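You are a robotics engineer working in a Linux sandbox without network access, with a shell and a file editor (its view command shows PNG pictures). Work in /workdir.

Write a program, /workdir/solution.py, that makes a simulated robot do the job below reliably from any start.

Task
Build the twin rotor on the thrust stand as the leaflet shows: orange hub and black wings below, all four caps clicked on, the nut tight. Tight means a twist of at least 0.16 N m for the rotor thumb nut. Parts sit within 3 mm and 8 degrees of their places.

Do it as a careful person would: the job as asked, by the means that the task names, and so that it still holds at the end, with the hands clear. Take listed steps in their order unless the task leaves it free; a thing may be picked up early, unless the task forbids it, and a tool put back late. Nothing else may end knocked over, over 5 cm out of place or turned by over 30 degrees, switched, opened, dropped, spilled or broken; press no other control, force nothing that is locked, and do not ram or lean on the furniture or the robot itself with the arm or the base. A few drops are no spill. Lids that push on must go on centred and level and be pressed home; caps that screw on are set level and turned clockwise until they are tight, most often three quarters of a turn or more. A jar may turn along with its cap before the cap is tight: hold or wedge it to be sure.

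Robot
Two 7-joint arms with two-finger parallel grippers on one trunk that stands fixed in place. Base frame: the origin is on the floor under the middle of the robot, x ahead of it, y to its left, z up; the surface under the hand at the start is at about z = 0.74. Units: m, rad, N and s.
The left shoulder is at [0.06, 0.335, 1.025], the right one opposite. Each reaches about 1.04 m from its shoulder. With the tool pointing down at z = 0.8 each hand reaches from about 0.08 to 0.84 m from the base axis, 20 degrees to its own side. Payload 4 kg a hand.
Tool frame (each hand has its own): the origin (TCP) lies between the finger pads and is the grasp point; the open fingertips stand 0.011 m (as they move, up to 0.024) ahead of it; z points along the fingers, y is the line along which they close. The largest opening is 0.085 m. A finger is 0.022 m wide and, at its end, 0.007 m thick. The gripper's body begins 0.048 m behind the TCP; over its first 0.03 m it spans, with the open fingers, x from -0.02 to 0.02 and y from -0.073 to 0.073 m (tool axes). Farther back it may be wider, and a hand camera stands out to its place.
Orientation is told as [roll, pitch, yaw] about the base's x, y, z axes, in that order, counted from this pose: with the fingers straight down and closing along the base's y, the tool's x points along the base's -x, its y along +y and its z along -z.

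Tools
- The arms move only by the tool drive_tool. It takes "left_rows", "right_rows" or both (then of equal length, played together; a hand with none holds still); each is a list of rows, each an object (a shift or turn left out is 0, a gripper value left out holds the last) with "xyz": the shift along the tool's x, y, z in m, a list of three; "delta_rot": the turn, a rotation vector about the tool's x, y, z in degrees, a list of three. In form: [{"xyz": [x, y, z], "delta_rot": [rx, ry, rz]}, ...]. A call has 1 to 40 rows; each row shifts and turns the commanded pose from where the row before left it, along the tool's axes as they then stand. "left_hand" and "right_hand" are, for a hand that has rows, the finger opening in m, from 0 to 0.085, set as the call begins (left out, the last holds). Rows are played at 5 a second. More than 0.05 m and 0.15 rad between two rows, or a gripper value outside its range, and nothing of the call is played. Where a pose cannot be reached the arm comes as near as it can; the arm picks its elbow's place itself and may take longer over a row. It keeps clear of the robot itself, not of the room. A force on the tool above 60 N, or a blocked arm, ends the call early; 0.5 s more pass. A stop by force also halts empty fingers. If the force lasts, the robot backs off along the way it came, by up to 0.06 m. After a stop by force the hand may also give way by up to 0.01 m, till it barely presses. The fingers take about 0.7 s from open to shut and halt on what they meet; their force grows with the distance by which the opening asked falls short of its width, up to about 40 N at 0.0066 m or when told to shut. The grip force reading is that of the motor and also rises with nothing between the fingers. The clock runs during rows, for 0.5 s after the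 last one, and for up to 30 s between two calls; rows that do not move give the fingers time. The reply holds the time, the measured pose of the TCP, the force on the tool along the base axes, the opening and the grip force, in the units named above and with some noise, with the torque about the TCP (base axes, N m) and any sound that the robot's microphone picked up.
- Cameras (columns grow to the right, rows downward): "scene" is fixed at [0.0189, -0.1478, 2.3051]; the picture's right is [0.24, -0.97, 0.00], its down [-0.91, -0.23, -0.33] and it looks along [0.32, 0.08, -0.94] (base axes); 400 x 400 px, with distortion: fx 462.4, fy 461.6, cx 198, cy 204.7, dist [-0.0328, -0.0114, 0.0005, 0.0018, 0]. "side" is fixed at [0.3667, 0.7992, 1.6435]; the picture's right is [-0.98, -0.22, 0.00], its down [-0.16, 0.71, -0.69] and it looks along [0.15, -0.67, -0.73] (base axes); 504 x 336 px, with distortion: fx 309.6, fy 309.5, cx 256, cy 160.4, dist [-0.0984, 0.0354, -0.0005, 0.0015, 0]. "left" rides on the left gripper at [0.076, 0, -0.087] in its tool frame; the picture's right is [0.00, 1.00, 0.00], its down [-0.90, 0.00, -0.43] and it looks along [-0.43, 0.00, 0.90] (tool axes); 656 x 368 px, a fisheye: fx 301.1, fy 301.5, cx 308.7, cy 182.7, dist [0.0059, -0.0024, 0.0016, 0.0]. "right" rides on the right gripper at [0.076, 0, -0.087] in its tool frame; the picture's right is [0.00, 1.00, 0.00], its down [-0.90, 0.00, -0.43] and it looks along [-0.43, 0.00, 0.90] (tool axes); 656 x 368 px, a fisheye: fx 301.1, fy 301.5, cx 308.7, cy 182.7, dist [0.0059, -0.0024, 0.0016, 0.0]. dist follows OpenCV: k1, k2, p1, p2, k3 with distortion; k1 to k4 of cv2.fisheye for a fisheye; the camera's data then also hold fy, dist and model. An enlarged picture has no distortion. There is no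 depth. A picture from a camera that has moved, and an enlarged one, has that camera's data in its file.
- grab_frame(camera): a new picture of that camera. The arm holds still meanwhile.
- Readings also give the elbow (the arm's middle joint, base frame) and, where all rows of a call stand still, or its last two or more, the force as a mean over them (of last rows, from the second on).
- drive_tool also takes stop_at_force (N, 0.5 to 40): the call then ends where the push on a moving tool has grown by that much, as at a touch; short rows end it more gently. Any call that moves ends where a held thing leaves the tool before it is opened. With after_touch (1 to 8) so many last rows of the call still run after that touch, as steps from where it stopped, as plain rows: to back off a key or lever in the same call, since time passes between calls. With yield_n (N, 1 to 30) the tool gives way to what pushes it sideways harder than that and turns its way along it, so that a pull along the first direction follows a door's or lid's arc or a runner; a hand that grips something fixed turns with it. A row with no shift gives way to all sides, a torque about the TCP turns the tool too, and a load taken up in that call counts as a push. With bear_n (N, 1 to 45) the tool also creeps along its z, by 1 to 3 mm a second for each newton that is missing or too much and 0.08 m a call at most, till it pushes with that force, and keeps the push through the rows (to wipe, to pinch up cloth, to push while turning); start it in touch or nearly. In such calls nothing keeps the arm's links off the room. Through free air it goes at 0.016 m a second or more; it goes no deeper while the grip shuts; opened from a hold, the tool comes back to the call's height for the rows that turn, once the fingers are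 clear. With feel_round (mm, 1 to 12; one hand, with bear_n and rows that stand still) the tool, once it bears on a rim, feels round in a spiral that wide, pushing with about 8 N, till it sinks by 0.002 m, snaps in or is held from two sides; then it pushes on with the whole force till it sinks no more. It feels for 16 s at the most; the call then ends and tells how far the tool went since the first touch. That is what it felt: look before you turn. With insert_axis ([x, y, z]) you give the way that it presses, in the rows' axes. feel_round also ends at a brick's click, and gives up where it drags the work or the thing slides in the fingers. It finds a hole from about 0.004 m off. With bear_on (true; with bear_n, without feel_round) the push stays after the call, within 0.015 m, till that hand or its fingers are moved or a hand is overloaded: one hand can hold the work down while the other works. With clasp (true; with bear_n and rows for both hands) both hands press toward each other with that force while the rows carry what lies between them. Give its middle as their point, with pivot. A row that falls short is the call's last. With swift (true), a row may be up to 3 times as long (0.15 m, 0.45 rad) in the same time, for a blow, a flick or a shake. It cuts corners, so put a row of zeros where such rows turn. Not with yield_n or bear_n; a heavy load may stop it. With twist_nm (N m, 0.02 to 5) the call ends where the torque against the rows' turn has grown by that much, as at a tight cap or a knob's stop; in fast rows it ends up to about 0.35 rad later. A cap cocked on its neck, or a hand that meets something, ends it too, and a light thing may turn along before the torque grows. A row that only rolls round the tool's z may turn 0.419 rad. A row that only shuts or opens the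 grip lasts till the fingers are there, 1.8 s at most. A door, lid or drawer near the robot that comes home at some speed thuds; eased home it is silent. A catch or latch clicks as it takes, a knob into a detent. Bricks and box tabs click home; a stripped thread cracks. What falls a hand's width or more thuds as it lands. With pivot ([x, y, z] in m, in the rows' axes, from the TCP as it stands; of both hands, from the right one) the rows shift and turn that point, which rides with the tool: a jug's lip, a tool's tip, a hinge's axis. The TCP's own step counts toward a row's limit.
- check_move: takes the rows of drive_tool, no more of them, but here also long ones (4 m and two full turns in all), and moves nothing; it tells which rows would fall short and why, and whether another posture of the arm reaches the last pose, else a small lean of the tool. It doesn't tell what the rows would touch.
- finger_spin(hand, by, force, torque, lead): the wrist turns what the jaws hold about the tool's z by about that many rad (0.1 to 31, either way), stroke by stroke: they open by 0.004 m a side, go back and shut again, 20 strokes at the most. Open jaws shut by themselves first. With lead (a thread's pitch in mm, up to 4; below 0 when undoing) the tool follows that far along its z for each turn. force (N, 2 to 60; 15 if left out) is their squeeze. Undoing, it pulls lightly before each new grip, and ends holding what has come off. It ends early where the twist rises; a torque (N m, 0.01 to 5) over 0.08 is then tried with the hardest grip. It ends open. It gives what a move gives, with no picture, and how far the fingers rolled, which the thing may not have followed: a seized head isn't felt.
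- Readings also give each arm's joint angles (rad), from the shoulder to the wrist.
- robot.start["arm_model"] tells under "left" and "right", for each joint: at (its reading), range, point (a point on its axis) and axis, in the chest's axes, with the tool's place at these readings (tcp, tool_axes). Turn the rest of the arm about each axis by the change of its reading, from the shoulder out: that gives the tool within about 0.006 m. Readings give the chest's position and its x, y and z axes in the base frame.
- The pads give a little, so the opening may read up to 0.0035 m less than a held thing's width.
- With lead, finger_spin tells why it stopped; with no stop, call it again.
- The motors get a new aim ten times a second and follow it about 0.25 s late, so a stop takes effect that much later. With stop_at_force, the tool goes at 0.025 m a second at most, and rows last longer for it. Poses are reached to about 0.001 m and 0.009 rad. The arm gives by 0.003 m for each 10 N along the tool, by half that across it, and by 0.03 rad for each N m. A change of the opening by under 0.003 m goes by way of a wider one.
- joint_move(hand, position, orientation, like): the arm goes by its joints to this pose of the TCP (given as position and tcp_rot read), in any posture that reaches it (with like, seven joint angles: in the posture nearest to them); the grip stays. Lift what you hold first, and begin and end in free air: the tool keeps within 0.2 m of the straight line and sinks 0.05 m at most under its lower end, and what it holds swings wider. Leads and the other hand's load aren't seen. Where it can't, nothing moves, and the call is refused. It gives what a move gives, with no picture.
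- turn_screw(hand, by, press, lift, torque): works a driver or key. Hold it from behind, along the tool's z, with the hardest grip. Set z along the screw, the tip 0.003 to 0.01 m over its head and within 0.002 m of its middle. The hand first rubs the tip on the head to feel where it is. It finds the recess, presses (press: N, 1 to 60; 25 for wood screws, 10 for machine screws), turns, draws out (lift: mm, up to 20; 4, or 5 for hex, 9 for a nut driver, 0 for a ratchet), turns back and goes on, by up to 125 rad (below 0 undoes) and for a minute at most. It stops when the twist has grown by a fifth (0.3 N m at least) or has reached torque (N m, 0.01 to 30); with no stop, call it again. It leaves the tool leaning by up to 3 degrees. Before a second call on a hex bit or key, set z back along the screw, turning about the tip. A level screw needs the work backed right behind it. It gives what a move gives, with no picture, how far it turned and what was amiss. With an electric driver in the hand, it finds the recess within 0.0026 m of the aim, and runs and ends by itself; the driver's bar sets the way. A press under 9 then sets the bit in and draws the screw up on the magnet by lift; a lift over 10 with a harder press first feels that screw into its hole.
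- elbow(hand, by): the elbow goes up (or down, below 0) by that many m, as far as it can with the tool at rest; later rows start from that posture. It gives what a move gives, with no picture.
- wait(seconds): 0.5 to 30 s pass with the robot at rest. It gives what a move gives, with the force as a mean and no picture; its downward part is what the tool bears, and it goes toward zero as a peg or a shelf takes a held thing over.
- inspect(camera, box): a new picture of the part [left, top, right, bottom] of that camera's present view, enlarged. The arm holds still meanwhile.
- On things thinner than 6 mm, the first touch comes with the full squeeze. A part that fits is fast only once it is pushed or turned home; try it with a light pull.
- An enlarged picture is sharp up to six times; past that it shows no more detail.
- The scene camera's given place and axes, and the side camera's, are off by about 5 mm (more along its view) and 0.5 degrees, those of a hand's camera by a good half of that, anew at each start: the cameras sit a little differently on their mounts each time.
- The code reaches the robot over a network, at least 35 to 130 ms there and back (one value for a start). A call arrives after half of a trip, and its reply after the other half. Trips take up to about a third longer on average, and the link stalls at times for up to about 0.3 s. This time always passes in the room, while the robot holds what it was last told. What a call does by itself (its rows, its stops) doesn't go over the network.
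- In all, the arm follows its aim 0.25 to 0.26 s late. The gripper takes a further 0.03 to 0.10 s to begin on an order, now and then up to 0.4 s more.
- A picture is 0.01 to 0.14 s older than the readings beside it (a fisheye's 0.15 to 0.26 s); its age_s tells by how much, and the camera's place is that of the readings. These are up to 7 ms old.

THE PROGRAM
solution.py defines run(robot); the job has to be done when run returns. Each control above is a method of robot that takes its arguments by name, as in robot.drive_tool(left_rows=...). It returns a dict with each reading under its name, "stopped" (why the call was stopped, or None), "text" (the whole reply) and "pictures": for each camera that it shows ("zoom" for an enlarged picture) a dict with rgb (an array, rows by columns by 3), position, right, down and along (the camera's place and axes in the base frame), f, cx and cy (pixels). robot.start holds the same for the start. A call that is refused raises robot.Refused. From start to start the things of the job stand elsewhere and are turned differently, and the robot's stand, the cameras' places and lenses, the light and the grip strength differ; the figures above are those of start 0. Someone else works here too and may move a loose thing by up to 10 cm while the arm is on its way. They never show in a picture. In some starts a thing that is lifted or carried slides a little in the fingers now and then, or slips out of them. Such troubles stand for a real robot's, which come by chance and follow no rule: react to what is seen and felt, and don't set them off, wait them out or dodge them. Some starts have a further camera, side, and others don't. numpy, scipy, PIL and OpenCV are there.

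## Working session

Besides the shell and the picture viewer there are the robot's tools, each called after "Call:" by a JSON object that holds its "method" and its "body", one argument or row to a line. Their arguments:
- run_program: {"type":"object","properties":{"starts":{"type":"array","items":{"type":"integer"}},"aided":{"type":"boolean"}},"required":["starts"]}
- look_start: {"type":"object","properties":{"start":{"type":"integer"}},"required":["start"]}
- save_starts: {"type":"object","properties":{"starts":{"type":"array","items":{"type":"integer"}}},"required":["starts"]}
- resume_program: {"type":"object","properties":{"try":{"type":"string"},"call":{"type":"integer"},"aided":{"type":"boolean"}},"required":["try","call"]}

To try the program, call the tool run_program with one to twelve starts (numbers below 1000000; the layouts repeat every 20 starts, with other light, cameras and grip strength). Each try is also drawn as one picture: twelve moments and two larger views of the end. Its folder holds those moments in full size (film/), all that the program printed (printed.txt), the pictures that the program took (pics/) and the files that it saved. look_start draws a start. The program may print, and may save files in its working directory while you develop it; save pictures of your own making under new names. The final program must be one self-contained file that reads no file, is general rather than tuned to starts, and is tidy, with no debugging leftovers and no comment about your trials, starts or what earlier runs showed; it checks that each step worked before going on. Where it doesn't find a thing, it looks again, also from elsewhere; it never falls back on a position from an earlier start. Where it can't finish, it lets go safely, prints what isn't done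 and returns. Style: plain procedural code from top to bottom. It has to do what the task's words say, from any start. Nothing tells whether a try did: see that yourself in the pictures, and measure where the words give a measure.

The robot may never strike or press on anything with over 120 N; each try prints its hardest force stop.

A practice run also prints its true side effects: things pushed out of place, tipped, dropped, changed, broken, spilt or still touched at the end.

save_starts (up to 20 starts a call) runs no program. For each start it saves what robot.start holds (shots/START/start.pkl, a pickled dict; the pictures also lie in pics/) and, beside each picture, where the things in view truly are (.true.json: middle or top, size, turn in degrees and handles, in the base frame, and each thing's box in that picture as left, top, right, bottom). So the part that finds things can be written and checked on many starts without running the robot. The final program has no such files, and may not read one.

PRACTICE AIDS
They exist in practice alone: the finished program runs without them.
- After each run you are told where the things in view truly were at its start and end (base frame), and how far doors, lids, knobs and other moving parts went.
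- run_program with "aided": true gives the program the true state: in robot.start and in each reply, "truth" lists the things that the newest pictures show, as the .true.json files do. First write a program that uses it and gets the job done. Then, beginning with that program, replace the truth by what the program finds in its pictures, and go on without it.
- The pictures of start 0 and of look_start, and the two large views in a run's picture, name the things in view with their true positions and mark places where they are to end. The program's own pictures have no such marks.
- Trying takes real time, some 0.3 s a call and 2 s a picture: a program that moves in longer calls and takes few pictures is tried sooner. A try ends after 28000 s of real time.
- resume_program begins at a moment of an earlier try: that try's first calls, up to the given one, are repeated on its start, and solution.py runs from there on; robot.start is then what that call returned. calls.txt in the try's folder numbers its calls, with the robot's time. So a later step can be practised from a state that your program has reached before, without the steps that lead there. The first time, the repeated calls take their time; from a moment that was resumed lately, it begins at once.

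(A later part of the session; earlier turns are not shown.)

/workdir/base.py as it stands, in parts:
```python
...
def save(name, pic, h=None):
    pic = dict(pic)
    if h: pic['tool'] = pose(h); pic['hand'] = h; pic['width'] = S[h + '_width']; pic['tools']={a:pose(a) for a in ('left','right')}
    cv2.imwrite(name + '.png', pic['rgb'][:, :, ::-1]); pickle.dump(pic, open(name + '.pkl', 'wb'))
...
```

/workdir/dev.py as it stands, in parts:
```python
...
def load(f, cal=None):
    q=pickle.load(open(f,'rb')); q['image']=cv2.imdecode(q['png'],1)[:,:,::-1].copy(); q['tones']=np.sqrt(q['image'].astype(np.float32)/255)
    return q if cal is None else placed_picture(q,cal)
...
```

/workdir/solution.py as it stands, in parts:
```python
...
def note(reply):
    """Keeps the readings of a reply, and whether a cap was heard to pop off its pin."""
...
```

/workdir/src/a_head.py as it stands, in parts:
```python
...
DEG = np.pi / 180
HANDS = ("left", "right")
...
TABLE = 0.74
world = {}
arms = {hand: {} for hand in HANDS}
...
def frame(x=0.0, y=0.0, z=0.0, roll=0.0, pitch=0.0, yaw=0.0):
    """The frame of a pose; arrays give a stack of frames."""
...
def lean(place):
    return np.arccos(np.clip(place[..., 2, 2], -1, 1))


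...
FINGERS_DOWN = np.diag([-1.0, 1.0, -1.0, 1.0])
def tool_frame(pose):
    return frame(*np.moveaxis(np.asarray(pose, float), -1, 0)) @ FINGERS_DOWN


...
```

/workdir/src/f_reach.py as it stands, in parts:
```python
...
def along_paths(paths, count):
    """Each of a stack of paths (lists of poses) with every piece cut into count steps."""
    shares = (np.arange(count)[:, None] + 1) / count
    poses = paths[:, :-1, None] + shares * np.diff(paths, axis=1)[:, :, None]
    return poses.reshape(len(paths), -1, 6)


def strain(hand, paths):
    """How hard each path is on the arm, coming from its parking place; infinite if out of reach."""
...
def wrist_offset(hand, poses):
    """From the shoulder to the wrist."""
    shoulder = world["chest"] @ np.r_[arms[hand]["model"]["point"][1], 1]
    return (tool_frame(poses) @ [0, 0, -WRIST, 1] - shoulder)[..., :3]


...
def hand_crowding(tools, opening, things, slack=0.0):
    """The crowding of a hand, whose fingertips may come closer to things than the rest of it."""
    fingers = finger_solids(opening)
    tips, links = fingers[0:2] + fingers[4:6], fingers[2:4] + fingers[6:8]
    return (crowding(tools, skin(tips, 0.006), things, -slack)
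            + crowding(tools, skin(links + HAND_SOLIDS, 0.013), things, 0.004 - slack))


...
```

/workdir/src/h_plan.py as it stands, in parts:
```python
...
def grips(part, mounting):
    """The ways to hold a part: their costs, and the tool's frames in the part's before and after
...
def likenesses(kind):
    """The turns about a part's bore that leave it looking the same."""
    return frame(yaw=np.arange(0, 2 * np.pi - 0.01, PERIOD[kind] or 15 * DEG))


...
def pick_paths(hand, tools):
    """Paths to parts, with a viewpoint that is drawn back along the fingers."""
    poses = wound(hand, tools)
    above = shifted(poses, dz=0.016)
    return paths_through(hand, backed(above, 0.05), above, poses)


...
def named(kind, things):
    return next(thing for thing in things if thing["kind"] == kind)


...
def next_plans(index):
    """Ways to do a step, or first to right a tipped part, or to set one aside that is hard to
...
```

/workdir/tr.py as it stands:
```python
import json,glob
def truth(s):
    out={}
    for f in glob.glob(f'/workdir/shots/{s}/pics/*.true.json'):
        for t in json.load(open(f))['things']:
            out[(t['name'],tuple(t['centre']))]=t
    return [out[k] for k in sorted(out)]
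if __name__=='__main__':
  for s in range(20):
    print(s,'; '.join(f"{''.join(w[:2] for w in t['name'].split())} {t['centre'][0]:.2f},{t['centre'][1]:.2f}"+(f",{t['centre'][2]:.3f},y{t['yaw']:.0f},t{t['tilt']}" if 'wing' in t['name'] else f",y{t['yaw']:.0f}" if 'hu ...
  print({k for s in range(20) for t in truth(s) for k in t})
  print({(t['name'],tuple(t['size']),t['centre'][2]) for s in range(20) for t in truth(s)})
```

```bash
cd /workdir && cat mk.sh hooks.py r3.py; cat src/b_shapes.py; ls runs/038_start60/pics | head -400 | grep png | tr '\n' ' '
```

```text
#!/bin/bash
cd /workdir
if [ $# -eq 0 ]; then cat src/*.py | grep -v '# dev$' > solution.py; else cat src/*.py "$@" > solution.py; fi
python -m py_compile solution.py && wc -l solution.py


# ================================================================ DEV HOOKS
import pickle, time, re, copy
np.set_printoptions(precision=2, suppress=True, linewidth=170)
T0 = time.time()
DEV = {"n": 0, "t": 0, "calls": 0}
def fmt(T):
    return '[%.1f %.1f %.1f | %.1f %.1f %.1f]' % (*(T[:3,3]*1000), *Rotation.from_matrix(T[:3,:3]).as_euler('xyz',degrees=True))
_snap, _run = snap, run
class Proxy:
    def __init__(self, robot): self._r = robot; self.start = robot.start; self.Refused = robot.Refused
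    def __getattr__(self, name):
        def call(**kw):
            DEV["calls"] += 1
            rows = kw.get("left_rows", kw.get("right_rows"))
            if rows: DEV["last"] = [round(1000 * np.linalg.norm(r["xyz"]), 1) for r in ([rows[0]] * 3 + rows)[-4:]]
            try: r = getattr(self._r, name)(**kw)
            except self._r.Refused as e:
                detail("REFUSED", name, e); raise
            if name == "check_move": DEV["check"] = r["text"][:200]
            if "t" in r: DEV["t"] = r["t"]; DEV["reply"] = r
            with open("replies.txt", "a") as f:
                f.write("%d %s %s\n%s\n" % (DEV["calls"], name, {k: (len(v) if k.endswith("rows") else v) for k, v in kw.items()}, r.get("text")))
            return r
        return call
def extra(reply):
    return " / ".join(l for l in reply["text"].splitlines() if not re.match("t:|left_|right_|chest|(left|right) joints allow", l))
def sounds(reply):
    return " ".join(l for l in reply["text"].splitlines() if re.search("sound|click|thud|crack|microphone|heard", l))
def snap(robot, hand, point, radius):
    p = _snap(robot, hand, point, radius)
    DEV["n"] += 1
    q = {k: v for k, v in p.items() if k not in ("tones", "image")}
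    q["png"] = cv2.imencode(".png", p["image"][:, :, ::-1])[1]; q["t"] = DEV["t"]
    q["calibration"] = arms[hand]["calibration"].copy(); q["things"] = world.get("things"); q["grey"] = arms[hand].get("grey")
    pickle.dump(q, open("s%03d.pkl" % DEV["n"], "wb"))
    p["n"] = DEV["n"]
    return p
def detail(*a):
    with open("detail.txt", "a") as f: print("[%.0f/%.0f c%d #%d]" % (DEV["t"], time.time() - T0, DEV["calls"], DEV["n"]), *a, file=f)
def innovation(hand, miss, spread):
    with open("aim.txt", "a") as f: print(DEV["calls"], hand, *(miss / np.repeat([MM, DEG], 3)).round(2), "|", *(np.sqrt(np.diag(spread)) / np.repeat([MM, DEG], 3)).round(2), "|", *DEV["last"], file=f)
def log(*a):
    detail(*a)
def describe(pl):
    G = (resting(pl['part']['kind'], tip_of(pl['part'])) @ pl['hold']); t = lean(G @ FINGERS_DOWN) / DEG * (1 if G[2, 0] <= 1e-6 else -1)
    return '%s tilt %+.0f grip %d cost %.1f from %s to %s' % (pl['hand'], t, pl['grip'], pl['cost'], fmt(pl["part"]["place"]), pl['goal']['base'] if pl['goal']['base'] != 'table' else 'TABLE ' + fmt(pl['goal']['seat']) + ' tip %d -> %d' % (tip_of(pl['part']), pl['goal']['tip']))
def checkpoint(index):
    A = {h: dict(a, lens=dict(a["lens"], rgb=np.zeros(a["lens"]["rgb"].shape[:2] + (0,)))) for h, a in arms.items()}
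    pickle.dump(({k: v for k, v in world.items() if k != "first survey"}, A, DEV["calls"], DEV["n"]), open("state%02d.pkl" % index, "wb"))
    import resource; detail("checkpoint", index, "peak MB", resource.getrusage(resource.RUSAGE_SELF).ru_maxrss // 1024)
def restore(robot, blob):
    W, A, DEV["calls"], DEV["n"] = pickle.loads(blob)
    world.update(W)
    for h in HANDS: arms[h].update(A[h])
    note(robot.start)
    return Proxy(robot)
def run(robot):
    _run(Proxy(robot))
    print("steps %d" % steps_done(), "sim %.0f s, real %.0f s, %d pictures" % (DEV["t"], time.time() - T0, DEV["n"]))
def truth_now(robot):
    T = {}
    for cam in ("scene", "side"):
        try:
            r = robot.grab_frame(camera=cam)
            T.update({(t["name"], tuple(np.round(t["centre"], 2))): t for t in (r["truth"]["things"] if isinstance(r["truth"], dict) else r["truth"])})
        except Exception as e: detail("truth", e)
    return list(T.values())
def resumed(robot):
    scores = {s: abs(robot.start["t"] - t) for s, t in ((0, 504.0), (4, 517.7), (7, 565.5), (9, 579.8))}
    s = min(scores, key=scores.get)
    print("start", s, scores)
    return restore(robot, open(f"/workdir/runs/017_start{s}/state01.pkl", "rb").read()), s


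def run(robot):
    robot = restore(robot, open("/workdir/runs/036_start53/state14.pkl", "rb").read())
    restart_aim("left", 3.13)
    viewpoint = arms["left"]["aim"]
    arms["left"]["way"] = between([ready("left", viewpoint), aloft("left", viewpoint), viewpoint, shifted(viewpoint, dz=-0.035)], 0.012)
    panel = named("panel", world["things"])
    check_seated(robot, "left", panel, viewpoint)
    square_panel(robot, "left", panel, shifted(viewpoint, dz=-0.035), viewpoint)
    park(robot, "left")
    build(robot, False)
    print("steps %d" % steps_done())


# ---------------------------------------------------------------- shapes (given in mm)

def post(radius, bottom, top, x=0.0, y=0.0):
    return "post", np.array([x, y, radius, bottom, top]) * MM


def block(x0, x1, y0, y1, z0, z1):
    return "block", np.sort([[x0, y0, z0], [x1, y1, z1]], axis=0) * MM


def ring(radius, z, x=0.0, y=0.0):
    """Points and tangents along a level circle."""
    angles = np.linspace(0, 2 * np.pi, int(16 + 2.5 * radius), endpoint=False)
    cos, sin = np.cos(angles), np.sin(angles)
    points = np.c_[x + radius * cos, y + radius * sin, np.full(len(angles), z)] * MM
    return points, np.c_[-sin, cos, np.zeros(len(angles))]


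def line(*corners):
    """Points and tangents along straight pieces from corner to corner."""
    corners = np.array(corners, float)
    points, tangents = [], []
    for start, end in zip(corners, corners[1:]):
        count = max(1, int(np.linalg.norm(end - start) / 2.2))
        points.append(start + np.outer((np.arange(count) + 0.5) / count, end - start))
        tangents.append(np.tile(unit(end - start), (count, 1)))
    return np.vstack(points) * MM, np.vstack(tangents)


def block_edges(solid):
    (x0, y0, z0), (x1, y1, z1) = solid[1] / MM
    corners = [(x0, y0), (x1, y0), (x1, y1), (x0, y1)]
    rims = [line(*[(x, y, z) for x, y in corners + corners[:1]]) for z in (z0, z1)]
    return rims + [line((x, y, z0), (x, y, z1)) for x, y in corners]


def shape(solids, marks=(), plain=(), bulk=(), dome=np.inf):
    """Solids show their edges and hide others, marks are further edges, plain solids only hide.

    Bulk is further room that the thing takes up. Above the height dome it is rounded, so that
    its edges show on the far side only.
    """
    edges = list(marks)
    for solid in solids:
        if solid[0] == "block":
            edges += block_edges(solid)
        else:
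            x, y, radius, bottom, top = solid[1] / MM
            edges += [ring(radius, bottom, x, y), ring(radius, top, x, y)]
    bulk = [*solids, *plain, *bulk]
    ends = np.vstack([size if kind == "block" else
                      [[*size[:2] - size[2], size[3]], [*size[:2] + size[2], size[4]]]
                      for kind, size in bulk])
    return {"solids": [*solids, *plain], "bulk": bulk, "dome": dome * MM,
            "corners": np.stack(np.meshgrid(*zip(ends.min(0), ends.max(0))), -1).reshape(-1, 3),
            "posts": [size for kind, size in solids if kind == "post"],
            "points": np.vstack([edge[0] for edge in edges]),
            "tangents": np.vstack([edge[1] for edge in edges])}


PIN_RADIUS, PIN_TOP, HUB_FLOOR, ROOT_HEIGHT = 30 * MM, 28 * MM, 6 * MM, 12 * MM
BLADE = [(36, 9.4, 7, 1.0), (47, 14.5, 7.2, 2.5), (71, 16.7, 7, 2.5), (111, 14.2, 7, 1.5),
         (130, 12.3, 7, 1.25), (146.5, 9.8, 6.5, 0.75), (150.2, 4.5, 7, 0.5)]


def wing_shape(twist):
    """BLADE lists distance from the bore, half width, height and the rise of the leading edge."""
    left = [(x, half, z + twist * rise) for x, half, z, rise in BLADE]
    right = [(x, -half, z - twist * rise) for x, half, z, rise in BLADE]
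    top = ROOT_HEIGHT / MM
    tip_border = line(left[4], (BLADE[4][0], 0, 8.5), right[4])
    return shape([block(-9, 34, -8, 8, 0, top)],
                 [ring(3.25, 0), ring(3.25, top), line(*left, *right[::-1]), tip_border],
                 plain=[block(34, 42, -8, 8, 6, 8), block(42, 128, -11, 11, 6.5, 7.5)],
                 bulk=[block(34, 42, -11, 11, 3, 11), block(42, 150, -16, 16, 4, 10)])


def hub_shape():
    walls = [block(22 * a, 46 * a, 8.7 * b, 11.3 * b, 6, 14) for a in (-1, 1) for b in (-1, 1)]
    pins = [post(3, 6, 27, x) for x in (-30, 30)]
    return shape([post(11, 6, 33.7), block(-46, 46, -11.3, 11.3, 0, 6)] + walls + pins,
                 [ring(5.5, 0), ring(5.5, 34)])


def panel_shape():
    cells = [line((-38, -38, 3), (38, -38, 3), (38, 38, 3), (-38, 38, 3), (-38, -38, 3))]
    return shape([post(12, 3, 15.7), block(-40, 40, -40, 40, 0, 3)], [ring(5.5, 16)] + cells)


def leaflet_shape():
    """A board that leans back from its lower edge; steps stand in for its slope."""
    face = line((0, -212, 0), (0, 212, 0), (148, 212, 264), (148, -212, 264), (0, -212, 0))
    steps = np.linspace(0, 1, 9)[1:]
    return shape([], [face], [block(148 * k, 160, -212, 212, 0, 264 * k) for k in steps],
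                 [block(148 * k - 24, 170, -220, 220, 0, 264 * k + 5) for k in steps])


SHAPES = {
    "motor": shape([post(22, 0.3, 19.7)], [ring(radius, z) for radius in (5.5, 9, 19)
                                           for z in (0, 20)] + [ring(22, 8), ring(22, 12)]),
    "spacer": shape([post(11, 0.5, 19.4)],
                    [ring(radius, z) for radius in (6.3, 10.4) for z in (0, 20)]),
    "cap": shape([post(7.85, 0.4, 13.5)], [ring(3.2, 0.45), ring(7.85, 9.6)], dome=13),
    "nut": shape([post(15.55, 3.8, 16)], [ring(4.7, 0), ring(9, 0), ring(4.7, 16)],
                 [post(9, 0, 3.8)]),
    "panel": panel_shape(),
    "orange hub": hub_shape(),
    "blue hub": hub_shape(),
    "black wing": wing_shape(-1),
    "white wing": wing_shape(1),
    "rest": shape([block(-70, 70, -55, 55, 0, 5)],
                  bulk=[block(57 * end, 63 * end, -55, 55, 0, 10) for end in (-1, 1)]),
    "leaflet": leaflet_shape(),
    "wall": shape([block(395, 500, -900, 900, 0, 900)]),
}

SCREWS = np.array([[x, y, 15.1] for x in (-44, 44) for y in (-64, 64)]) * MM
FLANGE, SHOULDER, SHAFT_TIP = 40 * MM, 184 * MM, 198.5 * MM
SHAPES["stand"] = shape(
    [block(-55, 55, -75, 75, 0, 12), block(-14, 14, -32, 32, 12, 34), post(20, 34, 40)],
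    [ring(radius, 15.1, x, y) for x, y, _ in SCREWS / MM for radius in (2.2, 4.7)],
    [post(5, 40, SHAFT_TIP / MM)])


def tip_reach(opening):
    """How far the fingertips stand ahead of the tool's origin."""
    return np.sqrt(0.05715 ** 2 - (opening / 2 - 0.0051) ** 2) - 0.0325


def finger_solids(opening):
    tip, half = tip_reach(opening) / MM, opening / 2 / MM
    solids = []
    for side in (-1, 1):
        solids += [block(-11, 11, side * half, side * (half + 7), tip - 38, tip),
                   block(-11, 11, side * (half + 7), side * (half + 14), tip - 44, tip - 6),
                   block(-15, 15, side * half, side * (half + 32), tip - 58, tip - 39),
                   block(-20, 20, side * min(half, 9), side * 68, -85, tip - 56)]
    return solids


HAND_SOLIDS = [block(-20, 20, -42, 42, -100, -48), post(38, -350, -98), post(55, -365, -255),
               block(-55, -30, -17, 17, -123, -82), block(62, 99, -15, 15, -118, -82),
               block(35, 65, -8, 8, -128, -100), block(30, 80, -48, 48, -176, -134)]


def hidden(solids, points, eye, swell):
    """Which points are out of the eye's sight behind the solids, grown all round by swell."""
    rays = eye - points
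    rays[np.abs(rays) < 1e-9] = 1e-9
    result = np.zeros(len(points), bool)
    for kind, size in solids:
        if kind == "block":
            cuts = np.stack([size[0] - swell - points, size[1] + swell - points]) / rays
            enter, leave = cuts.min(0).max(1), cuts.max(0).min(1)
        else:
            offset, flat = points[:, :2] - size[:2], rays[:, :2]
            a, b = (flat ** 2).sum(1), (offset * flat).sum(1)
            root = np.sqrt(np.maximum(
                b * b - a * ((offset ** 2).sum(1) - (size[2] + swell) ** 2), 0))
            cuts = (np.array([[size[3] - swell], [size[4] + swell]]) - points[:, 2]) / rays[:, 2]
            enter = np.maximum((-b - root) / a, cuts.min(0))
            leave = np.minimum((-b + root) / a, cuts.max(0))
        result |= np.maximum(enter, 0) < np.minimum(leave, 1)
    return result
000_left.png 000_right.png 000_scene.png 000_side.png 008_zoom.png 010_zoom.png 013_zoom.png 015_zoom.png 018_zoom.png 021_zoom.png 025_zoom.png 027_zoom.png 029_zoom.png 032_zoom.png 034_zoom.png 037_zoom.png 041_zoom.png 044_zoom.png 047_zoom.png 050_zoom.png 053_zoom.png 059_zoom.png 062_zoom.png 065_zoom.png 068_zoom.png 070_zoom.png 078_zoom.png 084_zoom.png 093_zoom.png 100_zoom.png 107_zoom.png 115_zoom.png 122_zoom.png 124_zoom.png 138_zoom.png 154_zoom.png 167_zoom.png 169_zoom.png 175_zoom.png 182_zoom.png 188_zoom.png 190_zoom.png 196_zoom.png 202_zoom.png 209_zoom.png 215_zoom.png 222_zoom.png 225_zoom.png 231_zoom.png 236_zoom.png 244_zoom.png 250_zoom.png 255_zoom.png 263_zoom.png 269_zoom.png 275_zoom.png 282_zoom.png 289_zoom.png 294_zoom.png 300_zoom.png 306_zoom.png 308_zoom.png 313_zoom.png 320_zoom.png 326_zoom.png 328_zoom.png 333_zoom.png 340_zoom.png 346_zoom.png 354_zoom.png 356_zoom.png 358_zoom.png 360_zoom.png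 362_zoom.png 364_zoom.png 367_zoom.png 369_zoom.png 371_zoom.png 373_zoom.png 375_zoom.png 377_zoom.png 381_zoom.png 383_zoom.png 385_zoom.png 387_zoom.png 389_zoom.png 392_zoom.png 394_zoom.png 396_zoom.png 398_zoom.png 400_zoom.png 407_zoom.png 412_zoom.png 419_zoom.png 425_zoom.png 427_zoom.png 430_zoom.png 432_zoom.png 434_zoom.png 436_zoom.png 439_zoom.png 441_zoom.png 443_zoom.png 445_zoom.png 447_zoom.png 449_zoom.png 452_zoom.png 454_zoom.png 457_zoom.png 459_zoom.png 461_zoom.png 465_zoom.png 467_zoom.png 469_zoom.png 471_zoom.png 473_zoom.png 480_zoom.png 482_zoom.png 484_zoom.png 486_zoom.png 488_zoom.png 490_zoom.png 493_zoom.png 495_zoom.png 497_zoom.png 499_zoom.png 501_zoom.png 503_zoom.png 506_zoom.png 509_zoom.png 511_zoom.png 513_zoom.png 515_zoom.png 519_zoom.png 521_zoom.png 523_zoom.png 525_zoom.png 527_zoom.png 
```

```bash
cd /workdir && python - <<'E'
import os,re
calls=[l.split() for l in open('runs/038_start60/calls.txt')]
ins=[int(c[0]) for c in calls if c[-1]=='inspect']
pics=sorted(p for p in os.listdir('runs/038_start60/pics') if p.endswith('zoom.png'))
print(len(ins),len(pics))
for i,p in zip(ins,pics):
    if 280<i<312: print(i,p)
E
cp solution.py old/solution_038.py; cp -r src old/src_038
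cat > diag.py <<'E'


def run(robot):
    note(robot.start)
    print(robot.start["text"])
    r = robot.inspect(camera="left", box=[230, 130, 400, 300])
    r = robot.wait(seconds=0.5)
    print(r["text"])
E
./mk.sh hooks.py diag.py
```

```text
134 134
282 328_zoom.png
287 333_zoom.png
293 340_zoom.png
299 346_zoom.png
306 354_zoom.png
308 356_zoom.png
310 358_zoom.png
2416 solution.py
```

Call:
{"method": "resume_program", "body": {
  "try": "038_start60",
  "call": 302
}}

```text
start 60: the program ran to its end; ended at 767 s after 2 calls; force stops 0; side effects: rt cap high0 is still touched; picture: runs/039_start60/film.png
truly, at the start (base frame, m): ring motor middle [0.381, -0.043, 0.75], turned 1.0 degrees; orange rotor hub middle [0.617, 0.228, 0.757], turned 19.0 degrees; black rotor wing middle [0.385, 0.061, 0.744], turned 1.0 degrees; black rotor wing middle [0.483, 0.388, 0.746], turned 78.0 degrees; spacer sleeve middle [0.477, -0.072, 0.75], turned 12.0 degrees; ring motor middle [0.479, 0.124, 0.75], turned 113.0 degrees; blue rotor hub middle [0.614, -0.453, 0.757], turned 102.0 degrees; white rotor wing middle [0.443, -0.418, 0.744], turned -115.0 degrees; white rotor wing middle [0.79, -0.267, 0.744], turned -72.0 degrees; solar panel middle [0.757, 0.002, 0.748], turned -19.0 degrees; pin cap middle [0.56, 0.419, 0.747], turned 77.0 degrees; pin cap middle [0.362, 0.119, 0.747], turned -121.0 degrees; pin cap middle [0.334, -0.174, 0.747], turned 17.0 degrees; pin cap middle [0.476, -0.017, 0.747], turned -136.0 degrees; rotor thumb nut middle [0.648, 0.032, 0.748], turned -130.0 degrees
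truly, at the end (base frame, m): ring motor middle [0.555, 0.02, 0.864], turned 0.0 degrees; orange rotor hub middle [0.555, 0.02, 0.817], turned 93.0 degrees; black rotor wing middle [0.56, -0.08, 0.811], turned -87.0 degrees; black rotor wing middle [0.55, 0.12, 0.811], turned 92.0 degrees; spacer sleeve middle [0.555, 0.02, 0.844], turned 28.0 degrees; ring motor middle [0.555, 0.02, 0.79], turned 107.0 degrees; blue rotor hub middle [0.555, 0.02, 0.891], turned 180.0 degrees; white rotor wing middle [0.454, 0.019, 0.885], turned -179.0 degrees; white rotor wing middle [0.655, 0.02, 0.883], turned 0.0 degrees; solar panel middle [0.771, -0.21, 0.748], turned 0.0 degrees; pin cap middle [0.56, 0.419, 0.747], turned 77.0 degrees; pin cap middle [0.553, 0.05, 0.825], turned -74.0 degrees; pin cap middle [0.478, 0.249, 1.098], turned 14.0 degrees; pin cap middle [0.556, -0.01, 0.825], turned -45.0 degrees; rotor thumb nut middle [0.651, 0.27, 0.748], turned -134.0 degrees; wing rest middle [0.47, 0.248, 0.745], turned 78.0 degrees
t: 765.3
left_position: [0.4801, 0.2491, 1.07]
left_tcp_rot: [0.0, 0.002, 3.138]
left_ft_force: [0.5, 0.3, -0.5]
left_torque: [0.0, -0.02, 0.02]
left_width: 0.0115
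left_grip_force: 29.1
left_joint angles: [0.126, 0.284, -0.082, 1.447, 0.023, 1.41, -0.206]
left_elbow: [0.1778, 0.3217, 1.4282]
right_position: [0.4209, -0.5494, 1.0796]
right_tcp_rot: [0.005, 0.002, -2.599]
right_ft_force: [0.2, 0.8, 0.0]
right_torque: [0.0, 0.06, 0.0]
right_width: 0.0244
right_grip_force: 0.1
right_joint angles: [-0.569, 0.264, -0.028, 1.442, 0.009, 1.431, 1.084]
right_elbow: [0.1493, -0.392, 1.4309]
left joints allow a turn about the tool's z of: [3.491, -2.967]
chest position: [-0.0, -0.0, 1.0248]
chest axes: [[1.0, 0.0, 0.0], [0.0, 1.0, 0.0], [0.0, 0.0, 1.0]]
t: 766.6
left_position: [0.4801, 0.2492, 1.0698]
left_tcp_rot: [0.001, 0.002, 3.138]
left_ft_force: [0.4, -0.4, -0.2]
left_mean force: [-0.01, 0.17, 0.05]
left_torque: [0.01, -0.01, -0.01]
left_width: 0.0115
left_grip_force: 28.5
left_joint angles: [0.126, 0.284, -0.082, 1.447, 0.023, 1.41, -0.206]
left_elbow: [0.1778, 0.3217, 1.4282]
right_position: [0.4209, -0.5494, 1.0796]
right_tcp_rot: [0.005, 0.002, -2.599]
right_ft_force: [-0.2, -0.7, 0.2]
right_mean force: [-0.18, 0.2, 0.15]
right_torque: [0.02, -0.02, -0.01]
right_width: 0.0244
right_grip_force: 0.0
right_joint angles: [-0.569, 0.264, -0.028, 1.442, 0.009, 1.431, 1.084]
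right_elbow: [0.1493, -0.392, 1.4309]
chest position: [-0.0, -0.0, 1.0248]
chest axes: [[1.0, 0.0, 0.0], [0.0, 1.0, 0.0], [0.0, 0.0, 1.0]]
```

```bash
cd /workdir; cat off2.py dev.py; awk '$2>1020' runs/038_start68/calls.txt | awk '{printf "%s:%s ", $1, substr($4,1,2)}'; echo; python - <<'E'
import os,re
calls=[l.split() for l in open('runs/038_start68/calls.txt')]
ins=[(int(c[0]),c[1]) for c in calls if c[-1]=='inspect']
pics=sorted(p for p in os.listdir('runs/038_start68/pics') if p.endswith('zoom.png'))
from PIL import Image
print([(i,p[:3],Image.open('runs/038_start68/pics/'+p).size) for i,p in zip(ins,pics) if float(i[1])>1020])
E
```

```text
from dev import *
def desc(pl):
    G=pl['hold']; t=lean(G@FINGERS_DOWN)/DEG*(1 if G[2,0]<=1e-6 else -1)
    return '%s%+.0f(%.1f)'%(pl['hand'][0],t,pl['cost'])
best={}
for f in sorted(glob.glob('runs/0[23]*_start*/state01.pkl')):
    if int(f[5:8])>=29: best[int(f.split('start')[1].split('/')[0])%20]=f
for s in map(int,sys.argv[1:]):
    W,A,_,_=pickle.load(open(best[s],'rb')); world.clear(); world.update(W)
    for h in HANDS: arms[h].update(A[h])
    out=[]; t0=time.time()
    for i in range(1,len(STEPS)):
      for _ in range(8):
        pl=next_plans(i); kind=STEPS[i][0]
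        if not pl:
            out.append(kind+':NONE'); g=step_goal(i,world['things']); part=loose(kind,world['things'])[0]
            part.update(place=g['seat'],mounted=True); break
        p=pl[0]; g=p['goal']; k=g['kind']; k=k[:1]+k.split()[-1][:2]
        old=p['part']['place'][:2,3]-world['stand'][:2,3]
        p['part']['place']=g['seat']@p['placed']
        if g['base']=='table':
            out.append('[ASIDE@%d %s %s %s]'%(i,k,desc(p),(old*100).round().astype(int)))
        else:
            if p['cost']>5: out.append(k+':'+desc(p))
            p['part']['mounted']=True; break
    print(s,'%.0fs'%(time.time()-t0),' '.join(out),flush=True)
import glob, pickle, sys, time, json
for _f in sorted(glob.glob('/workdir/src/*.py'))+['/workdir/devutil.py']: exec(compile(open(_f).read(),_f,'exec'))
np.set_printoptions(precision=3,suppress=True,linewidth=170)
from tr import truth
log=detail=lambda *a:0
def load(f, cal=None):
    q=pickle.load(open(f,'rb')); q['image']=cv2.imdecode(q['png'],1)[:,:,::-1].copy(); q['tones']=np.sqrt(q['image'].astype(np.float32)/255)
    return q if cal is None else placed_picture(q,cal)
def pics(run, *ns):
    fs=[f'/workdir/runs/{run}/s{n:03d}.pkl' for n in ns] if ns else sorted(glob.glob(f'/workdir/runs/{run}/s[0-9]*.pkl'))
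    return [load(f) for f in fs]
NAMES={'ring motor':'motor','orange rotor hub':'orange hub','blue rotor hub':'blue hub','black rotor wing':'black wing','white rotor wing':'white wing','spacer sleeve':'spacer','solar panel':'panel','pin cap':'cap','rotor thumb nut':'nut'}
def true_frame(t):
    k=NAMES[t['name']]; T=frame(*t['centre'],0,0,t['yaw']*DEG)
    if 'wing' in k: return T@frame(pitch=(t['tilt']*DEG if t['tilt'] in(3,) else 0))@frame(-.0705,0,-.005)
    return T@frame(z=-t['size'][2]/2)
def true_parts(s): return [(NAMES[t['name']],true_frame(t)) for t in truth(s%20) if t['name'] in NAMES]
STARTS=[0,1,4,6,7,8,9,11,13,14,17,19]
418:dr 419:jo 420:dr 421:in 422:dr 423:in 424:dr 425:in 426:dr 427:in 428:dr 429:in 430:dr 431:in 432:dr 433:dr 434:in 435:dr 436:in 437:dr 438:in 439:dr 440:in 441:dr 442:in 443:dr 444:in 445:dr 446:ch 447:ch 448:dr 449:in 450:dr 451:dr 452:dr 453:dr 454:in 455:dr 456:in 457:dr 458:in 459:dr 460:in 461:dr 462:in 463:dr 464:in 465:dr 466:dr 467:in 468:dr 469:in 470:dr 471:in 472:dr 473:in 474:dr 475:in 476:dr 477:in 478:dr 479:dr 480:dr 481:in 482:dr 483:in 484:dr 485:in 486:dr 487:in 488:dr 489:dr 490:dr 491:dr 492:dr 493:in 494:dr 495:in 496:dr 497:in 498:dr 499:in 500:dr 501:in 502:dr 503:in 504:dr 505:jo 506:dr 507:in 508:dr 509:in 510:dr 511:in 512:dr 513:in 514:dr 515:in 516:dr 517:in 518:dr 519:dr 520:dr 521:in 522:dr 523:dr 524:in 525:dr 526:in 527:dr 528:in 529:dr 530:dr 531:dr 532:dr 533:dr 534:in 535:dr 536:in 537:dr 538:in 539:dr 540:in 541:dr 542:in 543:dr 544:in 545:dr 546:dr 547:in 548:dr 549:in 550:dr 551:in 552:dr 553:in 554:dr 555:in 556:dr 557:in 558:dr 559:dr 560:dr 561:in 562:dr 563:dr 564:in 565:dr 566:in 567:dr 568:in 569:dr 570:dr 571:dr 572:dr 
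[((421, '1028.8'), '470', (656, 656)), ((423, '1031.0'), '472', (656, 656)), ((425, '1033.4'), '474', (656, 656)), ((427, '1035.6'), '476', (656, 656)), ((429, '1038.6'), '478', (656, 656)), ((431, '1043.6'), '480', (656, 656)), ((434, '1049.7'), '484', (656, 656)), ((436, '1051.9'), '486', (656, 656)), ((438, '1054.3'), '488', (656, 656)), ((440, '1056.6'), '490', (656, 656)), ((442, '1059.6'), '492', (656, 656)), ((444, '1064.6'), '494', (656, 656)), ((449, '1079.9'), '499', (656, 656)), ((454, '1089.7'), '504', (656, 656)), ((456, '1091.9'), '506', (656, 656)), ((458, '1094.3'), '508', (656, 656)), ((460, '1096.6'), '510', (656, 656)), ((462, '1099.6'), '512', (656, 656)), ((464, '1104.6'), '515', (656, 656)), ((467, '1110.7'), '518', (656, 656)), ((469, '1112.9'), '520', (656, 656)), ((471, '1115.3'), '522', (656, 656)), ((473, '1117.5'), '524', (656, 656)), ((475, '1120.5'), '526', (656, 656)), ((477, '1125.5'), '528', (656, 656)), ((481, '1146.9'), '532', (656, 656)), ((483, '1155.6'), '534', (656, 656)), ((485, '1162.4'), '536', (656, 656)), ((487, '1168.2'), '539', (656, 656)), ((493, '1181.1'), '545', (656, 656)), ((495, '1183.3'), '547', (656, 656)), ((497, '1185.7'), '549', (656, 656)), ((499, '1187.9'), '551', (656, 656)), ((501, '1190.9'), '553', (656, 656)), ((503, '1195.9'), '555', (656, 656)), ((507, '1204.3'), '559', (656, 656)), ((509, '1207.3'), '561', (656, 656)), ((511, '1209.7'), '563', (656, 656)), ((513, '1211.9'), '565', (656, 656)), ((515, '1214.9'), '567', (656, 656)), ((517, '1219.9'), '569', (656, 656)), ((521, '1239.8'), '574', (656, 656)), ((524, '1249.4'), '577', (656, 656)), ((526, '1255.7'), '579', (656, 656)), ((528, '1262.0'), '581', (656, 656)), ((534, '1276.0'), '587', (656, 656)), ((536, '1278.2'), '589', (656, 656)), ((538, '1280.6'),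 '591', (656, 656)), ((540, '1282.8'), '593', (656, 656)), ((542, '1285.8'), '595', (656, 656)), ((544, '1290.8'), '597', (656, 656)), ((547, '1296.9'), '600', (656, 656)), ((549, '1299.1'), '602', (656, 656)), ((551, '1301.5'), '604', (656, 656)), ((553, '1303.7'), '607', (656, 656)), ((555, '1306.7'), '609', (656, 656)), ((557, '1311.7'), '611', (656, 656)), ((561, '1332.7'), '615', (656, 656)), ((564, '1342.3'), '618', (656, 656)), ((566, '1348.8'), '620', (656, 656)), ((568, '1355.2'), '622', (656, 656))]
```

```bash
cd /workdir && cat src/e_pose.py; grep -n "def view_poses" -A32 src/g_calibrate.py; grep -n "^def find" -A45 src/e_find.py | head -120; nproc
```

```text
# ---------------------------------------------------------------- telling how a fallen part lies

# The angles (degrees) by which a part can have tipped over and still lie at rest.
TIPS = {"motor": (0, 90, 180), "cap": (0, 90, 180), "nut": (0, 90, 180), "spacer": (0, 90),
        "orange hub": (0, 90), "blue hub": (0, 90), "black wing": (0, 180), "white wing": (0, 180),
        "panel": (0,)}
# The colour that marks a part however it lies; a wing is found by its looks either way up.
STRAY_COLOUR = {"motor": "black", "cap": "red", "nut": "yellow", "spacer": "busy",
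                "orange hub": "orange", "blue hub": "blue", "panel": "brown"}


def resting(kind, tip):
    """A part's frame in a level one under its middle, with its top tipped toward that one's x."""
    turn = frame(pitch=tip * DEG) @ frame(yaw=np.pi / 2 * ("hub" in kind and tip > 0))
    corners = carried(turn, SHAPES[kind]["corners"])
    return frame(*-corners.mean(0)[:2], -corners[:, 2].min()) @ turn


def tip_of(part):
    return min(TIPS[part["kind"]], key=lambda tip: abs(tip * DEG - lean(part["place"])))


def centre_of(kind, place):
    return carried(place, SHAPES[kind]["corners"]).mean(0)


def level_frame(kind, place):
    return frame(*centre_of(kind, place), yaw=heading(place))


def coils_shown(place, pictures):
    """How much the coils of a motor show on its top and not on its bottom."""
    total = 0.0
    for picture in pictures:
        eye = carried(inverse(place), picture["frame"][None, :3, 3])[0]
        for z, sign in ((20, 1), (0, -1)):
            if sign * unit(eye)[2] > 0.25:
                coils = colour_at(picture, "coil", carried(place, hoop(14, z)))
                total += sign * (coils.mean() - 0.3)
    return total


def settled(kind, place, pictures, screens):
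    """A guess at a part fitted freely to pictures: the evidence, the share of edges, the frame."""
    model, turning = SHAPES[kind], 10 if PERIOD[kind] or 1 < lean(place) < 2 else 0
    place, share = fit(model, place, pictures, [4, 4, 4, 8, 8, turning], screens,
                       pivot=level_frame(kind, place), spans=(3, 2.5, 2, 1.5, 1, 0.6, 0.6))
    colours = 100 * coils_shown(place, pictures) if kind == "motor" else 0.0
    return evidence(model, place, pictures, screens) + colours, share, place


def identify(kind, rough, pictures, screens):
    """The best fit of a part near a rough frame, among all the ways in which it can lie or lean.

    Returns its evidence, share of edges and frame, and the evidence for the next best way.
    """
    model, (x, y, _), results = SHAPES[kind], centre_of(kind, rough), []
    reach = np.clip(1.2 * model["corners"][:, 1].max() / MM, 12, 26)
    shifts = grid((reach, 2), (reach, 2), (6, 3), 0, 0, 0)
    for tip in TIPS[kind]:
        period = np.pi * (1 if kind == "spacer" else 2) if tip == 90 else PERIOD[kind]
        yaws = np.arange(0, period or DEG, (12 if PERIOD[kind] else 20) * DEG)
        if "wing" in kind:
            yaws = heading(rough) + (tip + np.array([-6, 0, 6])) * DEG
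        fits = []
        for yaw in yaws:
            places = frame(x, y, TABLE + 0.006, yaw=yaw) @ shifts @ resting(kind, tip)
            guess = best_places(model, places, pictures, 2 * MM, screens)[0]
            fits.append(settled(kind, guess, pictures, screens))
        results.append(max(fits, key=lambda result: result[0]))
        place, pivot = results[-1][2], level_frame(kind, results[-1][2])
        leans = pivot @ grid((4, 2), (4, 2), (6, 3), (36, 9), (27, 9), 0) @ inverse(pivot) @ place
        results += [settled(kind, guess, pictures, screens)
                    for guess in best_places(model, leans, pictures, 2 * MM, screens, 4)]
    detail("   identify", kind, " | ".join("%.0f %.2f %.0f" % (e, s, lean(p) / DEG) for e, s, p in sorted(results, key=lambda r: -r[0])[::2]))  # dev
    proof, share, place = max(results, key=lambda result: result[0])
    rivals = [other for other, _, where in results if where[:3, 2] @ place[:3, 2] < 0.5
              and (kind != "spacer" or where[:3, 2] @ place[:3, 2] > -0.5)]
    return proof, share, place, max(rivals, default=0.0)


def strays(kind, pictures, area, things):
    """Rough frames where a part's colour shows that none of the known things accounts for.

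    Places that have changed since the first survey come first.
    """
    if kind not in STRAY_COLOUR:
        return []
    step = 4 * MM
    xs, ys = np.meshgrid(np.arange(*area[0], step), np.arange(*area[1], step))
    points = np.c_[xs.ravel(), ys.ravel(), np.full(xs.size, TABLE + 0.012)]
    solid = [thing for thing in things if thing["kind"] not in ("rest", "wall")]
    screens = screens_of(solid, "bulk")
    total, count = np.zeros(xs.size), np.zeros(xs.size)
    for picture, first in zip(pictures, world["first survey"]):
        seen = in_sight(picture, points, screens, 5 * MM)
        now, then = (np.sqrt(sample(view["image"], pixels(view, points).reshape(*xs.shape, 2))
                             / 255) for view in (picture, first))
        changed = np.clip(np.linalg.norm(now - then, axis=2).ravel() / 0.1 - 0.3, 0.1, 1)
        total += seen * changed * colour_at(picture, STRAY_COLOUR[kind], points)
        count += seen
    shown = (total / np.maximum(count, 1.5)).reshape(xs.shape)
    width = np.ptp(SHAPES[kind]["corners"], axis=0).max() / step
    shown = ndimage.gaussian_filter(shown, width / 4) - 2 * ndimage.gaussian_filter(shown, width)
    peaks = (shown == ndimage.maximum_filter(shown, int(width) + 4)) & (shown > 0.015)
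    order = np.argsort(-shown[peaks])
    log("   strays", kind, np.c_[xs[peaks], ys[peaks], shown[peaks]][order[:5]].round(3).tolist())  # dev
    return list(frame(xs[peaks], ys[peaks], TABLE)[order]) if peaks.any() else []
49:def view_poses(hand, point, distance, tilt, yaws):
50-    """Poses from which the camera sees a point a little short of the fingertips."""
51-    tools = tool_frame([[0, 0, 0, 0, -tilt, yaw] for yaw in yaws])
52-    tools[:, :3, 3] = point - (tools @ MOUNT @ [0, -0.3 * distance, distance, 1])[:, :3]
53-    return wound(hand, tools)
54-
55-
56-def varied_views(poses, cost, count):
57-    """Some of the easier poses that differ as much as they can, ordered by their yaw."""
58-    poses = poses[cost < max(2.0, np.sort(cost)[8])]
59-    turns = tool_frame(poses)[:, :3, :3].reshape(-1, 9)
60-    chosen = [np.abs(poses[:, 5]).argmax()] if len(poses) else []
61-    while 0 < len(chosen) < count:
62-        chosen.append(np.linalg.norm(turns[:, None] - turns[chosen], axis=2).min(1).argmax())
63-    return sorted(poses[chosen], key=lambda pose: -abs(pose[5]))
64-
65-
66-def calibration_views(hand, stand):
67-    """Five poses above the shaft's tip that show the stand's screws."""
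68-    point, yaws = stand[:3, 3] + [0, 0, SCREWS[0, 2]], np.arange(0, 360, 15) * DEG
69-    poses = np.vstack([view_poses(hand, point, distance, tilt * DEG, yaws)
70-                       for distance, tilt in ((0.31, 0), (0.32, 20), (0.35, 35), (0.42, 35))])
71-    poses = poses[poses[:, 2] > TABLE + SHAFT_TIP + 0.025]
72-    cost = (strain(hand, np.stack([ready(hand, poses), aloft(hand, poses), poses], 1))
73-            + hand_crowding(tool_frame(poses)[:, None], 0.085, world["things"]))
74-    return varied_views(poses, cost, 5)
75-
76-
77-def calibrate(robot, hand, stand):
78-    """Calibrates a hand's camera, with more pictures if the first ones don't agree."""
79-    pictures = []
80-    for rise in (0.0, 0.02, 0.01):
81-        for pose in calibration_views(hand, stand):
195:def find(kind, pictures, area, count, screens=()):
196-    """Up to count things of a kind that the pictures show on the table, the surest first."""
197-    guesses = [guess for picture in (pictures if count else [])
198-               for guess in colour_guesses(kind, picture, area, screens)]
199-    found, tried = [], []
200-    for _, guess in sorted(guesses, key=lambda guess: -guess[0])[:12 + 6 * count]:
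201-        sure = [thing for thing in found if thing["score"] > 0.55]
202-        if len(sure) == count:
203-            break
204-        if overlap(kind, guess, sure) or any(gap(guess, other) < 0.006 for other in tried):
205-            continue
206-        probes = carried(guess, np.vstack([points for _, points in LOOKS[kind]]))
207-        views = [picture for picture in pictures if in_sight(picture, probes, screens).mean() > 0.8]
208-        start = guess
209-        if kind in FURNITURE:
210-            places = guess @ grid((24, 4), (24, 4), 0, 0, 0, (6, 3))
211-            start = best_places(SHAPES[kind], places, views, 4 * MM, screens)[0]
212-        for sigma in (looseness(kind), [5, 5, 0.05, 8, 2, 5]):
213-            place, share = fit(SHAPES[kind], start, views, sigma, screens,
214-                               spans=(5, 4, 3, 2, 1.5, 1))
215-            if place[2, 3] > TABLE - 0.003:
216-                break
217-        tried += [guess, place]
218-        if share:
219-            colours = np.mean([colour_score(kind, picture, place) ** 0.5 for picture in views])
220-            found.append({"kind": kind, "place": unrolled(place) if "wing" in kind else place,
221-                          "score": share * colours * 0.7 ** doubts_about(kind, place)})
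222-    things = []
223-    for thing in sorted(found, key=lambda thing: -thing["score"]):
224-        if thing["score"] > 0.15 and not overlap(kind, thing["place"], things):
225-            things.append(thing)
226-    return things[:count]
2
```

```bash
cd /workdir && cat > off5.py <<'E'
from dev import *
def desc(pl):
    G=pl['hold']; t=lean(G@FINGERS_DOWN)/DEG*(1 if G[2,0]<=1e-6 else -1)
    return '%s%+.0f(%.1f)->%s'%(pl['hand'][0],t,pl['cost'],pl['goal']['base'])
def state(layout,n):
    fs=[f for f in sorted(glob.glob('runs/0[23]*_start*/state%02d.pkl'%n)) if int(f.split('start')[1].split('/')[0])%20==layout]
    W,A,_,_=pickle.load(open(fs[-1],'rb')); world.clear(); world.update(W)
    for h in HANDS: arms[h].update(A[h])
    return fs[-1]
if __name__=='__main__':
    print(state(8,13), world['stand'][:3,3])
    panel=named('panel',world['things']); print(panel['place'][:3,3])
    for x in (0.9,0.93,0.945,0.958):
        panel['place']=frame(x,-0.174,TABLE,yaw=-51*DEG)
        t0=time.time(); pl=next_plans(13); print(x,[desc(p) for p in pl[:5]],'%.0f s'%(time.time()-t0))
    efforts,grasps,holds=grips(panel,True); turns=likenesses('panel')
    opened=(turns@grasps[:,None]).reshape(-1,4,4)
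    for hand in ['right']:
        paths=pick_paths(hand,panel['place']@opened); tools=tool_frame(along_paths(paths,4))
        things=world['things']
        a=np.linalg.norm(wrist_offset(hand,paths[:,-1]),axis=1); b=hand_crowding(tools[:,-1:],0.036,things); c=strain(hand,paths); d=hand_crowding(tools,0.036,things)
        e=hand_crowding(tools,0.036,[t for t in things if t['kind']!='wall'])
        for i in range(len(paths)):
            if a[i]<0.8: print(i//4,i%4,'%.0f'%(lean(opened[i]@FINGERS_DOWN)/DEG),'%.3f %.1f %.1f %.1f %.1f'%(a[i],b[i],c[i],d[i],e[i]),paths[i,-1])
E
python off5.py; python - <<'E'
from PIL import Image
ims=[Image.open('/workdir/runs/038_start68/pics/%d_zoom.png'%n).resize((400,400)) for n in (532,534,536,539)]
W=Image.new('RGB',(1600,400))
for i,m in enumerate(ims): W.paste(m,(400*i,0))
W.save('/workdir/far_panel.png')
E
```

```text
runs/033_start48/state13.pkl [ 0.605 -0.08   0.74 ]
[ 0.859 -0.17   0.74 ]
0.9 ['r-38(3.9)->stand', 'r+38(4.1)->stand', 'r-50(4.5)->stand', 'r+50(5.1)->stand'] 0 s
0.93 ['r-38(4.7)->stand', 'r-50(4.8)->stand', 'r+38(4.8)->stand', 'r+50(5.2)->stand'] 0 s
0.945 [] 2 s
0.958 [] 2 s
2 3 25 0.800 inf inf inf 0.4 [ 0.953 -0.178  0.772  0.    -0.436 -5.603]
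3 3 38 0.747 0.5 inf 0.5 0.4 [ 0.95  -0.18   0.771  0.    -0.663 -5.603]
4 3 50 0.709 0.6 0.9 0.6 0.6 [ 0.946 -0.184  0.769  0.    -0.873 -5.603]
6 3 25 0.800 inf inf inf 0.4 [ 0.953 -0.178  0.772  0.     0.436 -2.461]
7 3 38 0.747 0.5 inf 0.5 0.4 [ 0.95  -0.18   0.771  0.     0.663 -2.461]
8 3 50 0.709 0.5 1.0 0.5 0.5 [ 0.946 -0.184  0.769  0.     0.873 -2.461]
```

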